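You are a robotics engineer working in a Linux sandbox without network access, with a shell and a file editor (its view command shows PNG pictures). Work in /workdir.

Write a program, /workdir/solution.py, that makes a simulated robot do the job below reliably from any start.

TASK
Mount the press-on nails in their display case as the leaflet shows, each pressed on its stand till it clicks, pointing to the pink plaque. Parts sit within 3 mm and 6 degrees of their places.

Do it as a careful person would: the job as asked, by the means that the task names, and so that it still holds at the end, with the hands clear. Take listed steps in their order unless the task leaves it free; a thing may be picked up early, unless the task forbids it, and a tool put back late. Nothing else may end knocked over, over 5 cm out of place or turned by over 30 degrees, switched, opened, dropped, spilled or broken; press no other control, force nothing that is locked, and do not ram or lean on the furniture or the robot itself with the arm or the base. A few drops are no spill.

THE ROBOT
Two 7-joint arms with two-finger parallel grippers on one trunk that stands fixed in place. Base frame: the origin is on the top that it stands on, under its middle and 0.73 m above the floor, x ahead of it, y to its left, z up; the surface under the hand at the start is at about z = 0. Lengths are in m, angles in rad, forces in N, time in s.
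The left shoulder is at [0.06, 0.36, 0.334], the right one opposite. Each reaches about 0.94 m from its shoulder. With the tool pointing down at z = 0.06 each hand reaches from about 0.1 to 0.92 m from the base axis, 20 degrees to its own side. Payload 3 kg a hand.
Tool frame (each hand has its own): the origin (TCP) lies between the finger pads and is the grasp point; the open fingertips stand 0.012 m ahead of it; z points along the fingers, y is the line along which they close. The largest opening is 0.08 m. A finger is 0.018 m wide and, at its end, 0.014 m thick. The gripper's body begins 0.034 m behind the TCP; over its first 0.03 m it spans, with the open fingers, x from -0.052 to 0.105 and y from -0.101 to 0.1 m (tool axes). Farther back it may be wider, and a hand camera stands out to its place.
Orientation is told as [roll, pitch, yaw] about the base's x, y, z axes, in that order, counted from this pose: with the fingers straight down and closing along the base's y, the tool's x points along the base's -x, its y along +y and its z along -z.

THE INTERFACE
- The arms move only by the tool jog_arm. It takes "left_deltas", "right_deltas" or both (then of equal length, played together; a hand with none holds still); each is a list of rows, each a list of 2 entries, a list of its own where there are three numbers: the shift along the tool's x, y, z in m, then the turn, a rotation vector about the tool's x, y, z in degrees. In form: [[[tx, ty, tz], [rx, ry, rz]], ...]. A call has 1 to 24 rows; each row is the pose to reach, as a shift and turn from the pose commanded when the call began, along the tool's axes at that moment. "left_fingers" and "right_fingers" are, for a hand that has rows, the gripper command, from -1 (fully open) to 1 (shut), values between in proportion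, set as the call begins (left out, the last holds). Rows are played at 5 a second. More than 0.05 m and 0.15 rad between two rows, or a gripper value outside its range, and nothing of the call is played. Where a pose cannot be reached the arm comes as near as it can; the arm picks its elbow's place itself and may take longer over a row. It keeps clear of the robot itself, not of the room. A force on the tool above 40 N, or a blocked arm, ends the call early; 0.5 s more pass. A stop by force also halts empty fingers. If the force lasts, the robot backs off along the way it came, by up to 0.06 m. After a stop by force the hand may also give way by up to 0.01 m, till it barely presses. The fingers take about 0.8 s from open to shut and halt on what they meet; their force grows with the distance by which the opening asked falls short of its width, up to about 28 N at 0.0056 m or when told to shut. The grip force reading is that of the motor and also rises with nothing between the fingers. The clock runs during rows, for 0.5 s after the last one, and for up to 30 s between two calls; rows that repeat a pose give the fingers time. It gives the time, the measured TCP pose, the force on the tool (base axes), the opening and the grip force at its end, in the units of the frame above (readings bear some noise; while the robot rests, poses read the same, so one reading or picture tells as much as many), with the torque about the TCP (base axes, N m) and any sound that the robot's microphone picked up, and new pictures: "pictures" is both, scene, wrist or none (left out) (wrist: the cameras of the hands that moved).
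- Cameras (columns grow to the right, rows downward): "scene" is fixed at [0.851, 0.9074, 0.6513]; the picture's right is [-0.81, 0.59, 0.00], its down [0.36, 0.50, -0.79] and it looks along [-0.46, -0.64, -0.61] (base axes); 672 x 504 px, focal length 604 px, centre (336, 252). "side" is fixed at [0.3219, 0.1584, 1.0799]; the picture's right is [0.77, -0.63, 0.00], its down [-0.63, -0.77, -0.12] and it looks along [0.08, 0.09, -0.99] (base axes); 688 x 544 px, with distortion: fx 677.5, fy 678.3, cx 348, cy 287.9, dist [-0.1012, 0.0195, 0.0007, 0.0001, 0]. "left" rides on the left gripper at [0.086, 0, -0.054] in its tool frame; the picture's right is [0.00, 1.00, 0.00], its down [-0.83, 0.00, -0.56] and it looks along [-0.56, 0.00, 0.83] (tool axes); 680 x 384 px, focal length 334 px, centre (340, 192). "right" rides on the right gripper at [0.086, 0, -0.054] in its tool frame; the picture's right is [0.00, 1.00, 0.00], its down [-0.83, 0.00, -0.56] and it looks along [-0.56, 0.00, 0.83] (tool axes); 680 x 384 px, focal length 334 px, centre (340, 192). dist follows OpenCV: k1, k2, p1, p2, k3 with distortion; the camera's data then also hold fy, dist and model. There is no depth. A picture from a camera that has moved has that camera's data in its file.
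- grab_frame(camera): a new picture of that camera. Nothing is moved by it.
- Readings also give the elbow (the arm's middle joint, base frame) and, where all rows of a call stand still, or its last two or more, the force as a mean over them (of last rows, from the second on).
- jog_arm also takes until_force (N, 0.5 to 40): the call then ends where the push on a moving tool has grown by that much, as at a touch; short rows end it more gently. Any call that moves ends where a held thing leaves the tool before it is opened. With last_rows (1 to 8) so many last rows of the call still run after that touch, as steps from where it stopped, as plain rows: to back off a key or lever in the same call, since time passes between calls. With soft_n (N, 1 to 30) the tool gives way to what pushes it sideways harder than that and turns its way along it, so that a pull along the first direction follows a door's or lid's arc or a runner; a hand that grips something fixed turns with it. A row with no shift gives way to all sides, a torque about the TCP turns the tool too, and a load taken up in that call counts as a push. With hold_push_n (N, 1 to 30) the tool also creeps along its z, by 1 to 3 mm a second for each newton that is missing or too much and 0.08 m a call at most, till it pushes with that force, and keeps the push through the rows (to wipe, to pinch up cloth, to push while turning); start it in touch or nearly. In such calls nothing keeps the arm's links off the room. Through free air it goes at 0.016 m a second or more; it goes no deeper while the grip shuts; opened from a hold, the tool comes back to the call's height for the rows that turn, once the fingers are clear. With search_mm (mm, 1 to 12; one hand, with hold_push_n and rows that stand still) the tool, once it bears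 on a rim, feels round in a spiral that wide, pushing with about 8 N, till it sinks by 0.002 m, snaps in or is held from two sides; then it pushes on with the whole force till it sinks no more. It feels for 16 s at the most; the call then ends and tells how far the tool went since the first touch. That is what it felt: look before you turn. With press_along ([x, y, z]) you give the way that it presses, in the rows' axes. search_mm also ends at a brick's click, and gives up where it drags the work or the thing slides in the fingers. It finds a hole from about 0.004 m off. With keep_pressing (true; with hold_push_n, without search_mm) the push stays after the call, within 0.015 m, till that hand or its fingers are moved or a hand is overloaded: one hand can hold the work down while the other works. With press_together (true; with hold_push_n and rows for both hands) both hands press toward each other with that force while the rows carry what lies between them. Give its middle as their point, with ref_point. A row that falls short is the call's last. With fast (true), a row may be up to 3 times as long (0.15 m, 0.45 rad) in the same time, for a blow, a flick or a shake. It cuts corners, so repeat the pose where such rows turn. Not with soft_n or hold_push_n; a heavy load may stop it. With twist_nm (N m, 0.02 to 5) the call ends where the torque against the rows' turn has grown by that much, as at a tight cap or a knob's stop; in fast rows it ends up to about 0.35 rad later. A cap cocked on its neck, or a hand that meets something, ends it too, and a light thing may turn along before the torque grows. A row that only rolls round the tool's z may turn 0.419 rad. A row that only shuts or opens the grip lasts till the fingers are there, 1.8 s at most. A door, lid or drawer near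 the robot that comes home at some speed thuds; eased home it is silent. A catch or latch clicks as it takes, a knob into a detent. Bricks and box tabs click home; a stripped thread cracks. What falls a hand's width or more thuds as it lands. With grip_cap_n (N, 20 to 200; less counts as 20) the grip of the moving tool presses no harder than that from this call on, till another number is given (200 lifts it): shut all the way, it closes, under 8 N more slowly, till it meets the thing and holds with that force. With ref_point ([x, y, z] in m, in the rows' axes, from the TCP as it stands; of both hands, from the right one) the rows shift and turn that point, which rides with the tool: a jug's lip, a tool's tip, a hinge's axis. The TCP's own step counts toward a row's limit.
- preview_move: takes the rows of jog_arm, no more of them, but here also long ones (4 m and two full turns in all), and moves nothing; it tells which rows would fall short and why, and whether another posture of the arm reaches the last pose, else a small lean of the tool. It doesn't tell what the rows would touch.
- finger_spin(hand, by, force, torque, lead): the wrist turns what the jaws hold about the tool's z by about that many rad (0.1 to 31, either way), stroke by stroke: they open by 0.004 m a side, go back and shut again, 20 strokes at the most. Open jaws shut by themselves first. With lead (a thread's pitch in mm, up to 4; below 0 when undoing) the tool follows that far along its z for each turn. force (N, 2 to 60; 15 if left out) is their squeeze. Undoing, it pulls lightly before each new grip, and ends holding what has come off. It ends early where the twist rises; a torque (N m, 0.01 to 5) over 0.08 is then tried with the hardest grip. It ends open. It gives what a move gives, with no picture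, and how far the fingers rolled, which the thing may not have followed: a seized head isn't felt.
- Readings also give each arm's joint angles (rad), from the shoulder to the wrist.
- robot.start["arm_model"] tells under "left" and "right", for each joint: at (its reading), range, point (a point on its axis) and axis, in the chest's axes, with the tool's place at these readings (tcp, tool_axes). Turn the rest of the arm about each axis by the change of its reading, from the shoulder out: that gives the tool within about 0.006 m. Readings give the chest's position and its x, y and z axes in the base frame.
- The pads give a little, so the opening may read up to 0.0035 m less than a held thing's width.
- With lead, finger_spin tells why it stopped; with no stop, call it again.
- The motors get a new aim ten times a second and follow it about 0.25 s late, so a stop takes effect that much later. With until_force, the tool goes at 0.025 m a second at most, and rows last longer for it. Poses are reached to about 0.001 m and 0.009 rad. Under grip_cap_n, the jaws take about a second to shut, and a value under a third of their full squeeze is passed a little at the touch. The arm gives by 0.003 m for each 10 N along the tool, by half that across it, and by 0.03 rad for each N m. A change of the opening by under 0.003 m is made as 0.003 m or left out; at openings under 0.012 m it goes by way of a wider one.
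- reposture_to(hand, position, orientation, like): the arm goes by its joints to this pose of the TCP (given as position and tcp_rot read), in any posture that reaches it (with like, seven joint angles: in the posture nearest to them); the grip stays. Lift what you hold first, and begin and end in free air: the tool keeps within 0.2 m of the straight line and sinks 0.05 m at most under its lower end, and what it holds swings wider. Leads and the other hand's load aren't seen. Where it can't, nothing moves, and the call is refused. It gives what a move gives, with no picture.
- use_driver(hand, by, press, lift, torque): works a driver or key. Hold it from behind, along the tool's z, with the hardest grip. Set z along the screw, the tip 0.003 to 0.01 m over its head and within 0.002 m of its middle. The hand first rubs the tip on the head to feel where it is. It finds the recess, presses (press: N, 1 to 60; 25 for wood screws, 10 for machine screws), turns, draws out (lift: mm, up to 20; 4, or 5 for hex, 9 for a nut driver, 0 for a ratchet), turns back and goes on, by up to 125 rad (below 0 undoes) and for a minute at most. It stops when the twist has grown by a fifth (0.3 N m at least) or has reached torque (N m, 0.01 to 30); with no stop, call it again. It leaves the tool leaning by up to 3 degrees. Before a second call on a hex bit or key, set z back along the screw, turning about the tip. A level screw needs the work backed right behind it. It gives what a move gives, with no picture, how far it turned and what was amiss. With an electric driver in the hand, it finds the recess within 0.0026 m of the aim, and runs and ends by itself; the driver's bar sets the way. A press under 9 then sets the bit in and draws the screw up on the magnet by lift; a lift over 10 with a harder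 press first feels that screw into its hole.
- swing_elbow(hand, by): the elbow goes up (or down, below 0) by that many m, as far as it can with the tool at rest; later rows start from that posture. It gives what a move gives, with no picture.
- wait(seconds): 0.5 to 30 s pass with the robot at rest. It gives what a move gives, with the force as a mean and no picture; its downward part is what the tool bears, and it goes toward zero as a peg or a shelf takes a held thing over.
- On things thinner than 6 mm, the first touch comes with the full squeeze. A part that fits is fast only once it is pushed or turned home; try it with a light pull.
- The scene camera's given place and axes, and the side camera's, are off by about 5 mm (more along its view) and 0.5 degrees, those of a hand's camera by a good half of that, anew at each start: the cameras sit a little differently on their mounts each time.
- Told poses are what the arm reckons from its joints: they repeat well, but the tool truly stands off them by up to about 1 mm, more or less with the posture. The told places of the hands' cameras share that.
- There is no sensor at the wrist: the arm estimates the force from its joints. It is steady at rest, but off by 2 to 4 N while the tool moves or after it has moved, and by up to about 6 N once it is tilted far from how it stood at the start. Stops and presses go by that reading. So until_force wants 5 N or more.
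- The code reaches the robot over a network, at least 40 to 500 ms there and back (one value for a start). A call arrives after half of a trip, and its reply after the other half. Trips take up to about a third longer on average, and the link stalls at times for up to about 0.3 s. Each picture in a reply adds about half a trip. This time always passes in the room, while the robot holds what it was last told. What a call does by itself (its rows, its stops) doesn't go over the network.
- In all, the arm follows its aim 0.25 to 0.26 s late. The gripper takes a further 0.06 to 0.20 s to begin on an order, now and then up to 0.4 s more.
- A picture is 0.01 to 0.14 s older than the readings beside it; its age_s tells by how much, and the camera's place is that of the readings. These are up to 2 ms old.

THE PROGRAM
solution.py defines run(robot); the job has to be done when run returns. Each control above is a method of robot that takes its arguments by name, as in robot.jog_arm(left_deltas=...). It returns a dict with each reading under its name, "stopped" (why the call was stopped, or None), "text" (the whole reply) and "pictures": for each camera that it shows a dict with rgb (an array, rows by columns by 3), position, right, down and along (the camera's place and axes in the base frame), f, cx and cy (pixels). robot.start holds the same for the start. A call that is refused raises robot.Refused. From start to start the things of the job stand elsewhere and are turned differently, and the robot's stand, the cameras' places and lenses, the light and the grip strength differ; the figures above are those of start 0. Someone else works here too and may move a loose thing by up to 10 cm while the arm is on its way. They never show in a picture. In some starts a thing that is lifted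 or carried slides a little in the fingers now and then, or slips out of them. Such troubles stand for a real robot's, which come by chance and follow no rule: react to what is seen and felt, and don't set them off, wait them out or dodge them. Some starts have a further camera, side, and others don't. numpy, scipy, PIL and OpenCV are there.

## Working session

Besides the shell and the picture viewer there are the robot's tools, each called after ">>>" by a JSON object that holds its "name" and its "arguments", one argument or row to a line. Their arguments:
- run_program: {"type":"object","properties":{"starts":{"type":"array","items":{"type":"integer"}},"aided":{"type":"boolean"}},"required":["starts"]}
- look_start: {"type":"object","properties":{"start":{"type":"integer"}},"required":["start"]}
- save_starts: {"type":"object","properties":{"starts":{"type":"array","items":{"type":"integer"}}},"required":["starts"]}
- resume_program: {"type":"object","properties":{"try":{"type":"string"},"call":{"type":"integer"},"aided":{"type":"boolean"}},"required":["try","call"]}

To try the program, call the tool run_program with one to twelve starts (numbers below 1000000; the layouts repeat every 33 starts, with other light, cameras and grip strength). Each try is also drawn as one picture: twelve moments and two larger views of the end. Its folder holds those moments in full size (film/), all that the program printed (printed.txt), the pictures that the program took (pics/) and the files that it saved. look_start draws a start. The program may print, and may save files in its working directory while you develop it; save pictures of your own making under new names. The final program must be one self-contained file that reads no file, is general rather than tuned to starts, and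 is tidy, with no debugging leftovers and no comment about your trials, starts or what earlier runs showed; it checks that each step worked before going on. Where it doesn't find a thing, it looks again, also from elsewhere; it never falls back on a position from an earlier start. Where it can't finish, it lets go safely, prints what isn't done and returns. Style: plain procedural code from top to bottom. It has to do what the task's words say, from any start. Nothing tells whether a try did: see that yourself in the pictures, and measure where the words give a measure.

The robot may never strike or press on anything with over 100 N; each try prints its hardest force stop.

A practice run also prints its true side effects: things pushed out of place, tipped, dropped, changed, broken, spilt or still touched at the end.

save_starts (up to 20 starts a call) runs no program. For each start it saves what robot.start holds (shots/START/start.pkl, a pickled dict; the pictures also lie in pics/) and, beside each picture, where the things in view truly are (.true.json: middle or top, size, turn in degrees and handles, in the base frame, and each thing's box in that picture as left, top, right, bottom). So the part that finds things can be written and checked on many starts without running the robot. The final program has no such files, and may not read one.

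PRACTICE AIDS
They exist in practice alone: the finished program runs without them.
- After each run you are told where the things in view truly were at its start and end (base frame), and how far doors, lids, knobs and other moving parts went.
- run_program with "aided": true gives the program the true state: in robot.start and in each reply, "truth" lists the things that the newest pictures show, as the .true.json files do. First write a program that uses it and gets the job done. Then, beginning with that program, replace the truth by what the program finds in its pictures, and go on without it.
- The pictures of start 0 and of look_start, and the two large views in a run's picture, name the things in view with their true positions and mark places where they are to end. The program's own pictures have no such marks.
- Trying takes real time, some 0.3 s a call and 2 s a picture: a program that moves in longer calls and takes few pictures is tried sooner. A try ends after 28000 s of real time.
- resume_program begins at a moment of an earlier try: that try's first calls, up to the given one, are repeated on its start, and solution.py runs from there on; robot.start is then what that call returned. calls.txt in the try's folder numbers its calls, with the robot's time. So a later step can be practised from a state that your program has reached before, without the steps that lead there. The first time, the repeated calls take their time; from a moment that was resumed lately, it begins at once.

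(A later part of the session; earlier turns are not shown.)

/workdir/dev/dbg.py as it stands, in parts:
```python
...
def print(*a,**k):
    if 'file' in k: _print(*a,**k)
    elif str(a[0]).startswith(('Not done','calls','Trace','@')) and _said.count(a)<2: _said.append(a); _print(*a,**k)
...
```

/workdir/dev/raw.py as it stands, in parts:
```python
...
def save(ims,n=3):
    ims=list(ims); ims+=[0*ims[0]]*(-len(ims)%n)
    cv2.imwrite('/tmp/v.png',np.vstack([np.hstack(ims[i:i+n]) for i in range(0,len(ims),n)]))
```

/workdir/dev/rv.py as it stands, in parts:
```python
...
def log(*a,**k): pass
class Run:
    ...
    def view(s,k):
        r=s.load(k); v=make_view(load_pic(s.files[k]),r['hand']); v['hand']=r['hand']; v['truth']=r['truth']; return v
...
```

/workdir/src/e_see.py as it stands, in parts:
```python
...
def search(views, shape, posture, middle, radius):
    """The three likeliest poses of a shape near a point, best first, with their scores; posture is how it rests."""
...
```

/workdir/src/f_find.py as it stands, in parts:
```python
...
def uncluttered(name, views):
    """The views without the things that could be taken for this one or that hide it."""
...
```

```bash
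cd /workdir; grep -n -A22 "^def blank_out" src/e_see.py; cd dev; python3 - <<'EOF'
from rv import *
import re
r=Run('072_start761')
L=open('/workdir/runs/072_start761/log.txt').read()
ks=[int(re.search(r'\n%d picture (\d+)'%c,L).group(1)) for c in (619,626,657,659)]
from PIL import Image
W=Image.new('RGB',(1360,768))
for i,k in enumerate(ks): W.paste(Image.open(r.files[k-1]),(680*(i%2),384*(i//2)))
W.save('/tmp/v.png'); print(ks)
EOF
cat rv.py | head -30
```

```text
54:def blank_out(view, points, margin=2):
55-    """Leave the part of a picture that these points span out of account."""
56-    ahead = points[placed(inverse(view["camera"]), points)[:, 2] > 0.012]
57-    if len(ahead) > 2:
58-        hull = cv2.convexHull(project(view, ahead).round().astype(np.int32))
59-        cv2.fillConvexPoly(view["open"], hull, 0)
60-        cv2.polylines(view["open"], [hull], True, 0, 2 * margin)
61-
62-
63-def nail_white(view):
64-    """How likely each pixel is to be a nail's white; against the base's cream lining it is told by its cooler shade."""
65-    tints, off_base = view["tints"], view["open"].copy()
66-    if "base" in state["things"]:
67-        blank_out(dict(view, open=off_base), placed(state["things"]["base"], points_of("base")))
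68-    lining = tints["coolness"][(off_base == 0) & (tints["white"] > 0.5)]
69-    if len(lining) < 100:
70-        return tints["pale"]
71-    return tints["pale"] * ((tints["coolness"] - np.median(lining) - 0.004) / 0.02).clip(np.maximum(off_base, 0.15), 1)
72-
73-
74-def make_view(picture, hand):
75-    """A hand's picture with its camera's pose, its tints and the part that the robot doesn't hide."""
76-    rgb, tool, width = picture["rgb"].astype(np.float32), tool_of(hand), width_of(hand)
[147, 150, 158, 159]
# replay of logged views
from off import *
import os
def log(*a,**k): pass
class Run:
    def __init__(s,name):
        s.d='/workdir/runs/'+name; s.recs=pickle.load(open(s.d+'/views.pkl','rb'))
        s.files=sorted((f for f in glob.glob(s.d+'/pics/*.png') if '/000_' not in f),key=lambda f:int(f.split('/')[-1].split('_')[0])); s.log=open(s.d+'/log.txt').read().split('\n')
        s.after={}; k=None
        for l in s.log:
            m=re.match(r'\d+ picture (\d+)',l)
            if m: k=int(m[1])-1; s.after[k]=[]
            elif l.startswith('#') and k is not None: s.after[k].append(l[2:])
    def load(s,k):
        r=s.recs[k]; setup([r]); state.update(pickle.loads(pickle.dumps({x:r[x] for x in ('things','placed','held','mount','table tint','reading')}))); state['last seen']=dict(r.get('last seen',{}))
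        x=next(x for x in s.recs if all(n in x['things'] for n in NAILS+('rack',))); state['ribs']={n:v for n,v in ribs_from(x['things']).items() if n in r['things'] or n in state['last seen']}
        return r
    def view(s,k):
        r=s.load(k); v=make_view(load_pic(s.files[k]),r['hand']); v['hand']=r['hand']; v['truth']=r['truth']; return v
    def where(s,pat): return [k for k,a in s.after.items() if any(re.search(pat,l) for l in a)]
def runs(pat): return [Run(os.path.basename(d)) for d in sorted(glob.glob('/workdir/runs/'+pat)) if os.path.exists(d+'/views.pkl')]
def short(t): return TRUE.get(t['name']) or (t['name'].split()[0] if 'tip' in t['name'] else 'stand' if t['name']=='nail stand' else t['name'])
def truth_of(v,name,pose):
    c=pose[:3,3] if name in NAILS else placed(pose,(points_of(name).min(0)+points_of(name).max(0))/2)
    ts=[t for t in v['truth'] or [] if short(t)==name.split()[0]]
    if not ts: return None,None
    t=min(ts,key=lambda t:np.linalg.norm(c-t['centre'])); return t,1000*(c-t['centre'])
def in_tool(v,e):
    t=v['tool']; x=t[:2,0]/np.linalg.norm(t[:2,0]); return np.array([e[:2]@x,e[:2]@t[:2,1],e[2]])
```

View /tmp/v.png

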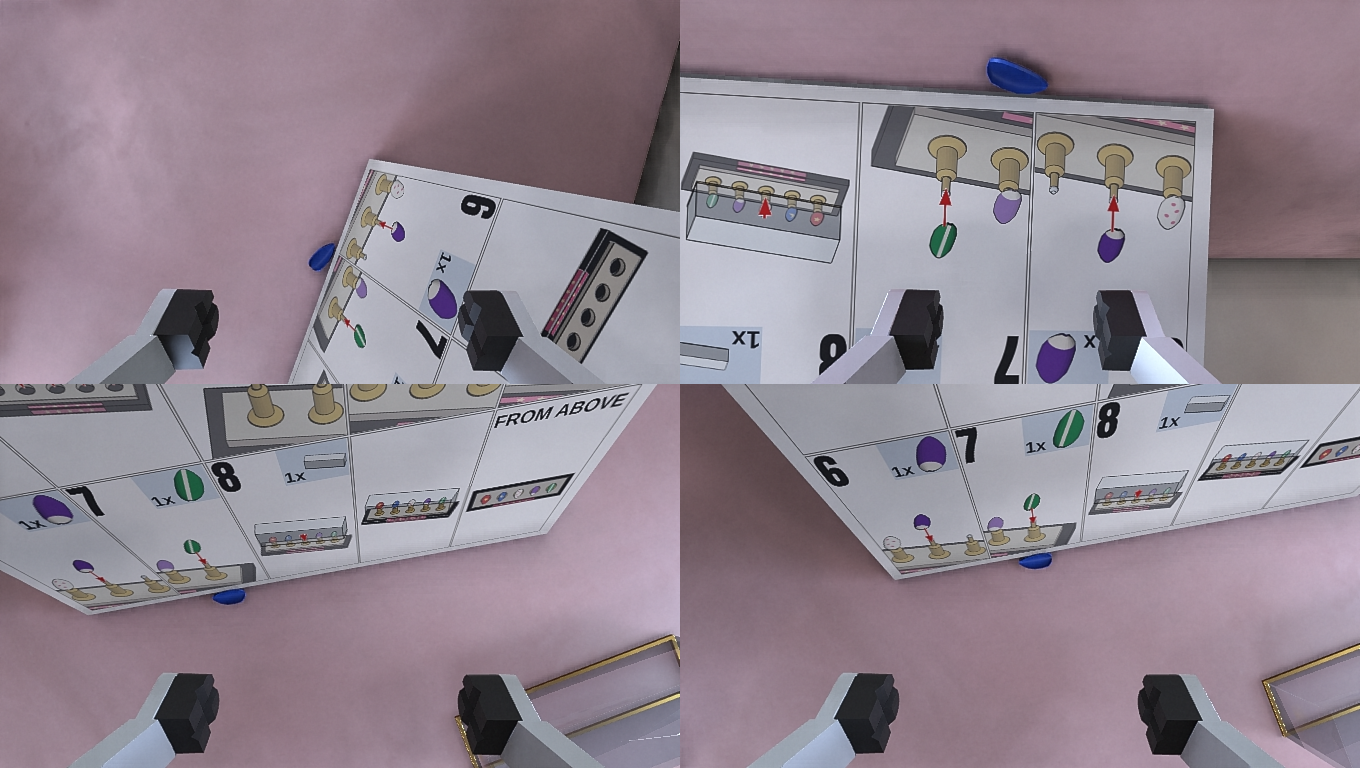

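```bash
cd /workdir; grep -h "found leaflet" runs/07[012]*/log.txt | cut -c19-60 | head -36 | tr '\n' ';'; sed -n 74,112p src/e_see.py; cd dev; python3 - <<'EOF'
from rv import *
r=Run('072_start761'); ims=[]
for k in (146,149,157,158):
    v=r.view(k); u=uncluttered('blue',[v])[0]
    im=v['rgb'].copy(); im[u['open']==0]*=(.6,1,.6); ims.append(im[...,::-1].astype(np.uint8))
cv2.imwrite('/tmp/v.png',np.vstack([np.hstack(ims[:2]),np.hstack(ims[2:])]))
EOF
```

```text
err -1.1 0.6 -0.5 yaw -0 tilt 0 true tilt ;err -4.2 -3.2 -0.5 yaw 1 tilt 0 true tilt ;err -3.6 2.2 -0.5 yaw 0 tilt 0 true tilt 0;err -3.0 1.0 -0.5 yaw -0 tilt 0 true tilt ;err -2.0 -0.8 -0.5 yaw 0 tilt 0 true tilt ;err -2.2 -1.7 -0.5 yaw 0 tilt 0 true tilt ;err -1.4 -2.5 -0.5 yaw 0 tilt 0 true tilt ;err -0.3 0.6 -0.5 yaw -0 tilt 0 true tilt ;err -2.3 -1.7 -0.5 yaw -0 tilt 0 true tilt;err -2.9 -2.2 -0.5 yaw -0 tilt 0 true tilt;err -4.4 -0.3 -0.5 yaw 0 tilt 0 true tilt ;err -4.9 -1.5 -0.5 yaw -0 tilt 0 true tilt;err -1.9 -0.3 -0.5 yaw -0 tilt 0 true tilt;err -1.5 2.0 -0.5 yaw 0 tilt 0 true tilt 0;err -2.1 3.5 -0.5 yaw 0 tilt 0 true tilt 0;err -2.6 3.6 -0.5 yaw 1 tilt 0 true tilt 0;err -1.8 -1.3 -0.5 yaw -0 tilt 0 true tilt;err -2.2 2.4 -0.5 yaw -0 tilt 0 true tilt ;err -3.8 2.3 -0.5 yaw -1 tilt 0 true tilt ;err -3.4 0.7 -0.5 yaw 0 tilt 0 true tilt 0;err -2.6 -2.2 -0.5 yaw 0 tilt 0 true tilt ;err -5.0 -2.0 -0.5 yaw -0 tilt 0 true tilt;err -3.0 1.6 -0.5 yaw -0 tilt 0 true tilt ;err -34.8 -152.1 -0.5 yaw -91 tilt 0 true ;err -2.2 2.0 -0.5 yaw 1 tilt 0 true tilt 0;err -2.9 -2.6 -0.5 yaw 1 tilt 0 true tilt ;err -3.1 1.7 -0.5 yaw 0 tilt 0 true tilt 0;err 0.3 -0.1 -0.5 yaw 0 tilt 0 true tilt 0;err -1.7 1.6 -0.5 yaw -1 tilt 0 true tilt ;err -1.6 0.9 -0.5 yaw 1 tilt 0 true tilt 0;err -2.1 3.6 -0.5 yaw 0 tilt 0 true tilt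 0;err -1.2 -2.8 -0.5 yaw 1 tilt 0 true tilt ;err -2.8 -2.4 -0.5 yaw 0 tilt 0 true tilt ;err 0.3 2.6 -0.5 yaw -1 tilt 0 true tilt 0;err -2.4 -2.3 -0.5 yaw 0 tilt 0 true tilt ;err -3.4 1.8 -0.5 yaw -0 tilt 0 true tilt ;def make_view(picture, hand):
    """A hand's picture with its camera's pose, its tints and the part that the robot doesn't hide."""
    rgb, tool, width = picture["rgb"].astype(np.float32), tool_of(hand), width_of(hand)
    view = {"rgb": rgb, "tool": tool, "width": width, "camera": tool @ state["mount"][hand], "f": picture["f"],
            "centre": np.array([picture["cx"], picture["cy"]]) - 0.5, "tints": tint_maps(rgb, hand),
            "open": np.ones(rgb.shape[:2], np.float32)}
    view["tints"]["snow"] = nail_white(view)
    for side in (1, -1):
        tip = box(0.0176, 0.0146, -0.0056, 0.012, side * (width / 2 + 0.0073))
        root = np.vstack([box(0.021, 0.012, -0.0056, -0.0056, side * (width / 2 + 0.014)),
                          box(0.021, 0.016, -0.03, -0.03, side * (width / 2 + 0.02))])
        for points in (tip, root):
            blank_out(view, placed(tool, points))
    view["open nearby"] = view["open"].copy()
    others = np.c_[arm_balls(OTHER[hand], joints_of(OTHER[hand])), ARM_BALLS[:, 4]]
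    corners = np.vstack([rings((1, 0), (0.7, 0.7), (0.7, -0.7))[::2], [[0, 0, 1]]])
    for ball in np.vstack([TRUNK_BALLS[:, :4], others]):
        blank_out(view, (ball[:3] + ball[3] * corners).clip((-9, -9, 0), 9))
    blank_out(view, MAST_FOOT)
    blank_out(view, MAST_PLATE)
    return view


def outline(view, shape, pose):
    """Points on the shape's plain outline: in its own axes, their outward directions in the picture, their parts."""
    hulls = []
    for _, points, _ in shape:
        pixels = project(view, placed(pose, points))
        corners = cv2.convexHull(pixels.astype(np.float32), returnPoints=False).ravel()
        corners = np.r_[corners, corners[0]]
        sides = np.diff(pixels[corners], axis=0)
        lengths = np.linalg.norm(sides, axis=1) + 1e-9
        hulls.append((points[corners], pixels[corners[:-1]], sides[:, ::-1] * (1, -1) / lengths[:, None], lengths))
    found = []
    for index, ((tint, _, wall), (points, _, normals, lengths)) in enumerate(zip(shape, hulls)):
        run = np.r_[0, np.cumsum(lengths.clip(0, 100))]
        marks = np.arange(0.5, run[-1], 1 + run[-1] / 300)
        own = np.stack([np.interp(marks, run, points[:, i]) for i in range(3)], 1)
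        outward = normals[np.searchsorted(run, marks) - 1]
```

View /tmp/v.png

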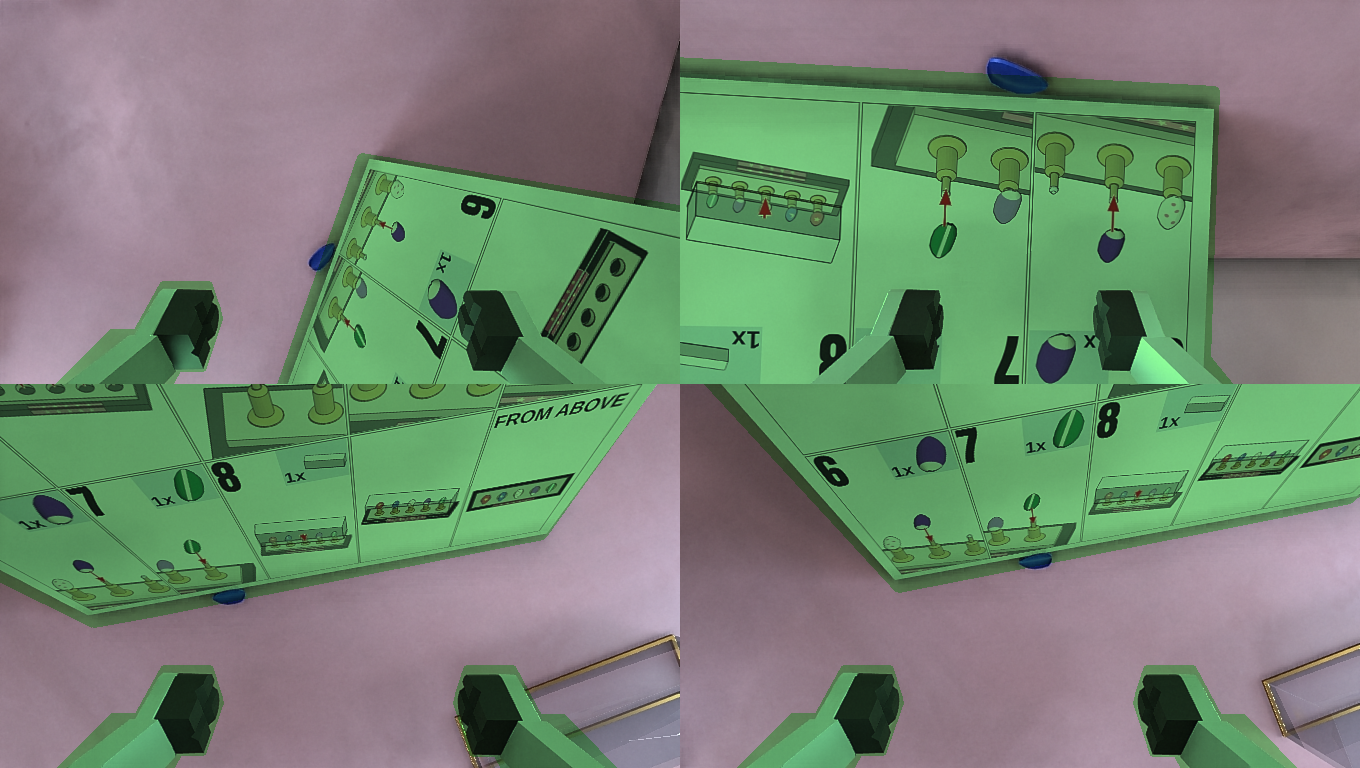

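```bash
cd /workdir; grep -A12 "^def hiding" src/e_see.py; grep -H "found leaflet" runs/0[5-7]*/log.txt | awk '{if ($6*$6+$7*$7>150) print}' | cut -c1-100 | head; grep -l "found leaflet" runs/0[5-7]*/log.txt | wc -l; grep -B2 "found leaflet" runs/071_start759/log.txt | cut -c1-200; grep -h -B2 "found leaflet" runs/07[012]*/log.txt | grep -E "guesses|fits" | cut -c3-70 | tr -d "'" | sed 's/ leaflet//' | tr '\n' ' ' | cut -c1-2500; grep -A38 "^def search" src/e_see.py
```

```text
def hiding(views, *names):
    """Copies of the views in which these things are left out of account."""
    copies = [dict(view, open=view["open"].copy()) for view in views]
    for view in copies:
        for name in set(names) & set(state["things"]):
            points = placed(state["things"][name], points_of(name))
            blank_out(view, np.vstack([points, points * (1, 1, 0)]), 4)
    return copies


def stencils(shape, pose, cell):
    """For each tint of a shape: its lowest and highest level, and weights that answer to it in a picture from above."""
    parts = [(tint, placed(pose, points)) for tint, points, _ in shape]
runs/071_start759/log.txt:# found leaflet | err -34.8 -152.1 -0.5 yaw -91 tilt 0 true tilt 0
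203
# guesses leaflet ['0.43', '0.35', '0.33']
# fits leaflet ['0.12', '0.24', '0.07', '0.39', '0.07', '0.04']
# found leaflet | err -34.8 -152.1 -0.5 yaw -91 tilt 0 true tilt 0
guesses [0.46, 0.36, 0.36] fits [0.06, 0.29, 0.10, 0.03, 0.05, 0.06] guesses [0.43, 0.37, 0.35] fits [0.40, 0.14, 0.40, 0.10, 0.06, 0.16] guesses [0.40, 0.37, 0.35] fits [0.35, 0.06, 0.12, 0.08, 0.30, 0.09] guesses [0.43, 0.33, 0.33] fits [0.11, 0.43, 0.11, 0.04, 0.10, 0.11] guesses [0.40, 0.33, 0.32] fits [0.14, 0.46, 0.08, 0.05, 0.16, 0.10] guesses [0.39, 0.36, 0.33] fits [0.05, 0.33, 0.06, 0.11, 0.08, 0.04] guesses [0.44, 0.35, 0.34] fits [0.08, 0.28, 0.08, 0.13, 0.05, 0.07] guesses [0.44, 0.39, 0.34] fits [0.08, 0.29, 0.32, 0.10, 0.08, 0.13] guesses [0.40, 0.34, 0.34] fits [0.04, 0.35, 0.05, 0.20, 0.13, 0.08] guesses [0.42, 0.39, 0.34] fits [0.29, 0.11, 0.07, 0.32, 0.07, 0.05] guesses [0.44, 0.41, 0.37] fits [0.08, 0.21, 0.08, 0.17, 0.09, 0.07] guesses [0.41, 0.39, 0.32] fits [0.11, 0.31, 0.31, 0.06, 0.09, 0.03] guesses [0.44, 0.39, 0.37] fits [0.05, 0.34, 0.09, 0.10, 0.07, 0.28] guesses [0.47, 0.40, 0.39] fits [0.14, 0.40, 0.14, 0.42, 0.05, 0.03] guesses [0.40, 0.36, 0.31] fits [0.10, 0.37, 0.05, 0.37, 0.04, 0.08] guesses [0.45, 0.38, 0.37] fits [0.14, 0.40, 0.10, 0.05, 0.13, 0.09] guesses [0.46, 0.41, 0.33] fits [0.14, 0.37, 0.05, 0.37, 0.13, 0.03] guesses [0.42, 0.37, 0.37] fits [0.09, 0.36, 0.09, 0.16, 0.12, 0.04] guesses [0.41, 0.34, 0.31] fits [0.13, 0.31, 0.09, 0.11, 0.12, 0.05] guesses [0.46, 0.39, 0.37] fits [0.44, 0.15, 0.15, 0.06, 0.03, 0.04] guesses [0.45, 0.41, 0.37] fits [0.35, 0.11, 0.10, 0.38, 0.33, 0.06] guesses [0.47, 0.38, 0.37] fits [0.35, 0.14, 0.30, 0.20, 0.07, 0.04] guesses [0.46, 0.42, 0.37] fits [0.08, 0.32, 0.07, 0.35, 0.06, 0.05] guesses [0.43, 0.35, 0.33] fits [0.12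, 0.24, 0.07, 0.39, 0.07, 0.04] guesses [0.43, 0.37, 0.36] fits [0.08, 0.31, 0.13, 0.05, 0.07, 0.09] guesses [0.41, 0.36, 0.33] fits [0.36, 0.13, 0.36, 0.11, 0.11, 0.15] guesses [0.46, 0.41, 0.37] fits [0.09, 0.38, 0.05, 0.02, 0.09, 0.12] guesses [0.43, 0.34, 0.34] fits [0.11, 0.34, 0.09, 0.09, 0.08, 0.04] guesses [0.46, 0.42, 0.39] fits [0.10, 0.32, 0.37, 0.08, 0.11, 0.23] guesses [0.46, 0.40, 0.38] fits [0.28, 0.11, 0.04, 0.08, 0.09, 0.22] guesses [0.44, 0.41, 0.37] fits [0.08, 0.29, 0.06, 0.04, 0.08, 0.12] guesses [0.42, 0.36, 0.32] fits [0.11, 0.25, 0.24, 0.06, 0.06, 0.10] guesses [0.42, 0.35, 0.33] fits [0.13, 0.52, 0.05, 0.25, 0.15, 0.06] guesses [0.44, 0.37, 0.33] fits [0.09, 0.34, 0.10, 0.35, 0.19, 0.08] guesses [0.45, 0.36, 0.35] fits [0.48, 0.14, 0.12, 0.46, 0.07, 0.24] guesses [0.39, 0.36, 0.33] fits [0.29, 0.05, 0.18, 0.07, 0.03, 0.08] 
def search(views, shape, posture, middle, radius):
    """The three likeliest poses of a shape near a point, best first, with their scores; posture is how it rests."""
    extent = max(np.linalg.norm(placed(posture, points)[:, :2], axis=1).max() for _, points, _ in shape)
    cell = 0.005 if extent > 0.2 else 0.002
    marks = np.arange(-radius - extent, radius + extent, cell)
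    grid = np.stack(np.meshgrid(middle[0] + marks, middle[1] + marks), -1)
    tinted = {tint: np.min([from_above(views, tint, np.insert(grid, 2, height, -1)) for height in heights], 0)
              for tint, (heights, _) in stencils(shape, posture, cell).items()}
    tinted = {tint: cv2.morphologyEx(shares, cv2.MORPH_CLOSE, np.ones((3, 3))) for tint, shares in tinted.items()}
    yaws = np.linspace(0, 2 * math.pi, 1 if extent < 0.012 else 24 if extent < 0.05 else 72, endpoint=False)
    best, best_yaw = np.full(grid.shape[:2], -1.0), np.zeros(grid.shape[:2])
    for yaw in yaws:
        score = sum(cv2.filter2D(tinted[tint], -1, weights, borderType=cv2.BORDER_CONSTANT)
                    for tint, (_, weights) in stencils(shape, at(yaw=yaw) @ posture, cell).items())
        best_yaw[score > best] = yaw
        best = np.maximum(best, score)
    inward = grid @ state["inward"][:2]
    best[(np.linalg.norm(grid - middle[:2], axis=-1) > radius) | (inward < TABLE_EDGE) | (inward > WALL)] = -1
    found = []
    for _ in range(3):
        peak = np.unravel_index(best.argmax(), best.shape)
        found.append((at(*grid[peak], yaw=best_yaw[peak]) @ posture, best[peak]))
        best[np.linalg.norm(grid - grid[peak], axis=-1) < max(0.02, extent / 3)] = -1
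    return found
```

```bash
cd /workdir; wc -l src/*.py; cat dev/ed.py
```

```text
   207 src/a_arm.py
   166 src/b_things.py
   405 src/c_plan.py
   193 src/d_move.py
   250 src/e_see.py
   380 src/f_find.py
   602 src/g_job.py
  2203 total

def sub(p,old,new):
    s=open(p).read(); assert s.count(old)==1,(p,old,s.count(old)); open(p,'w').write(s.replace(old,new))
def cut(p,a,b,new):
    s=open(p).read(); i=s.index(a); j=s.index(b,i); open(p,'w').write(s[:i]+new+s[j:])
A,B,C,D,E,F,G=['/workdir/src/%s.py'%n for n in 'a_arm b_things c_plan d_move e_see f_find g_job'.split()]
```

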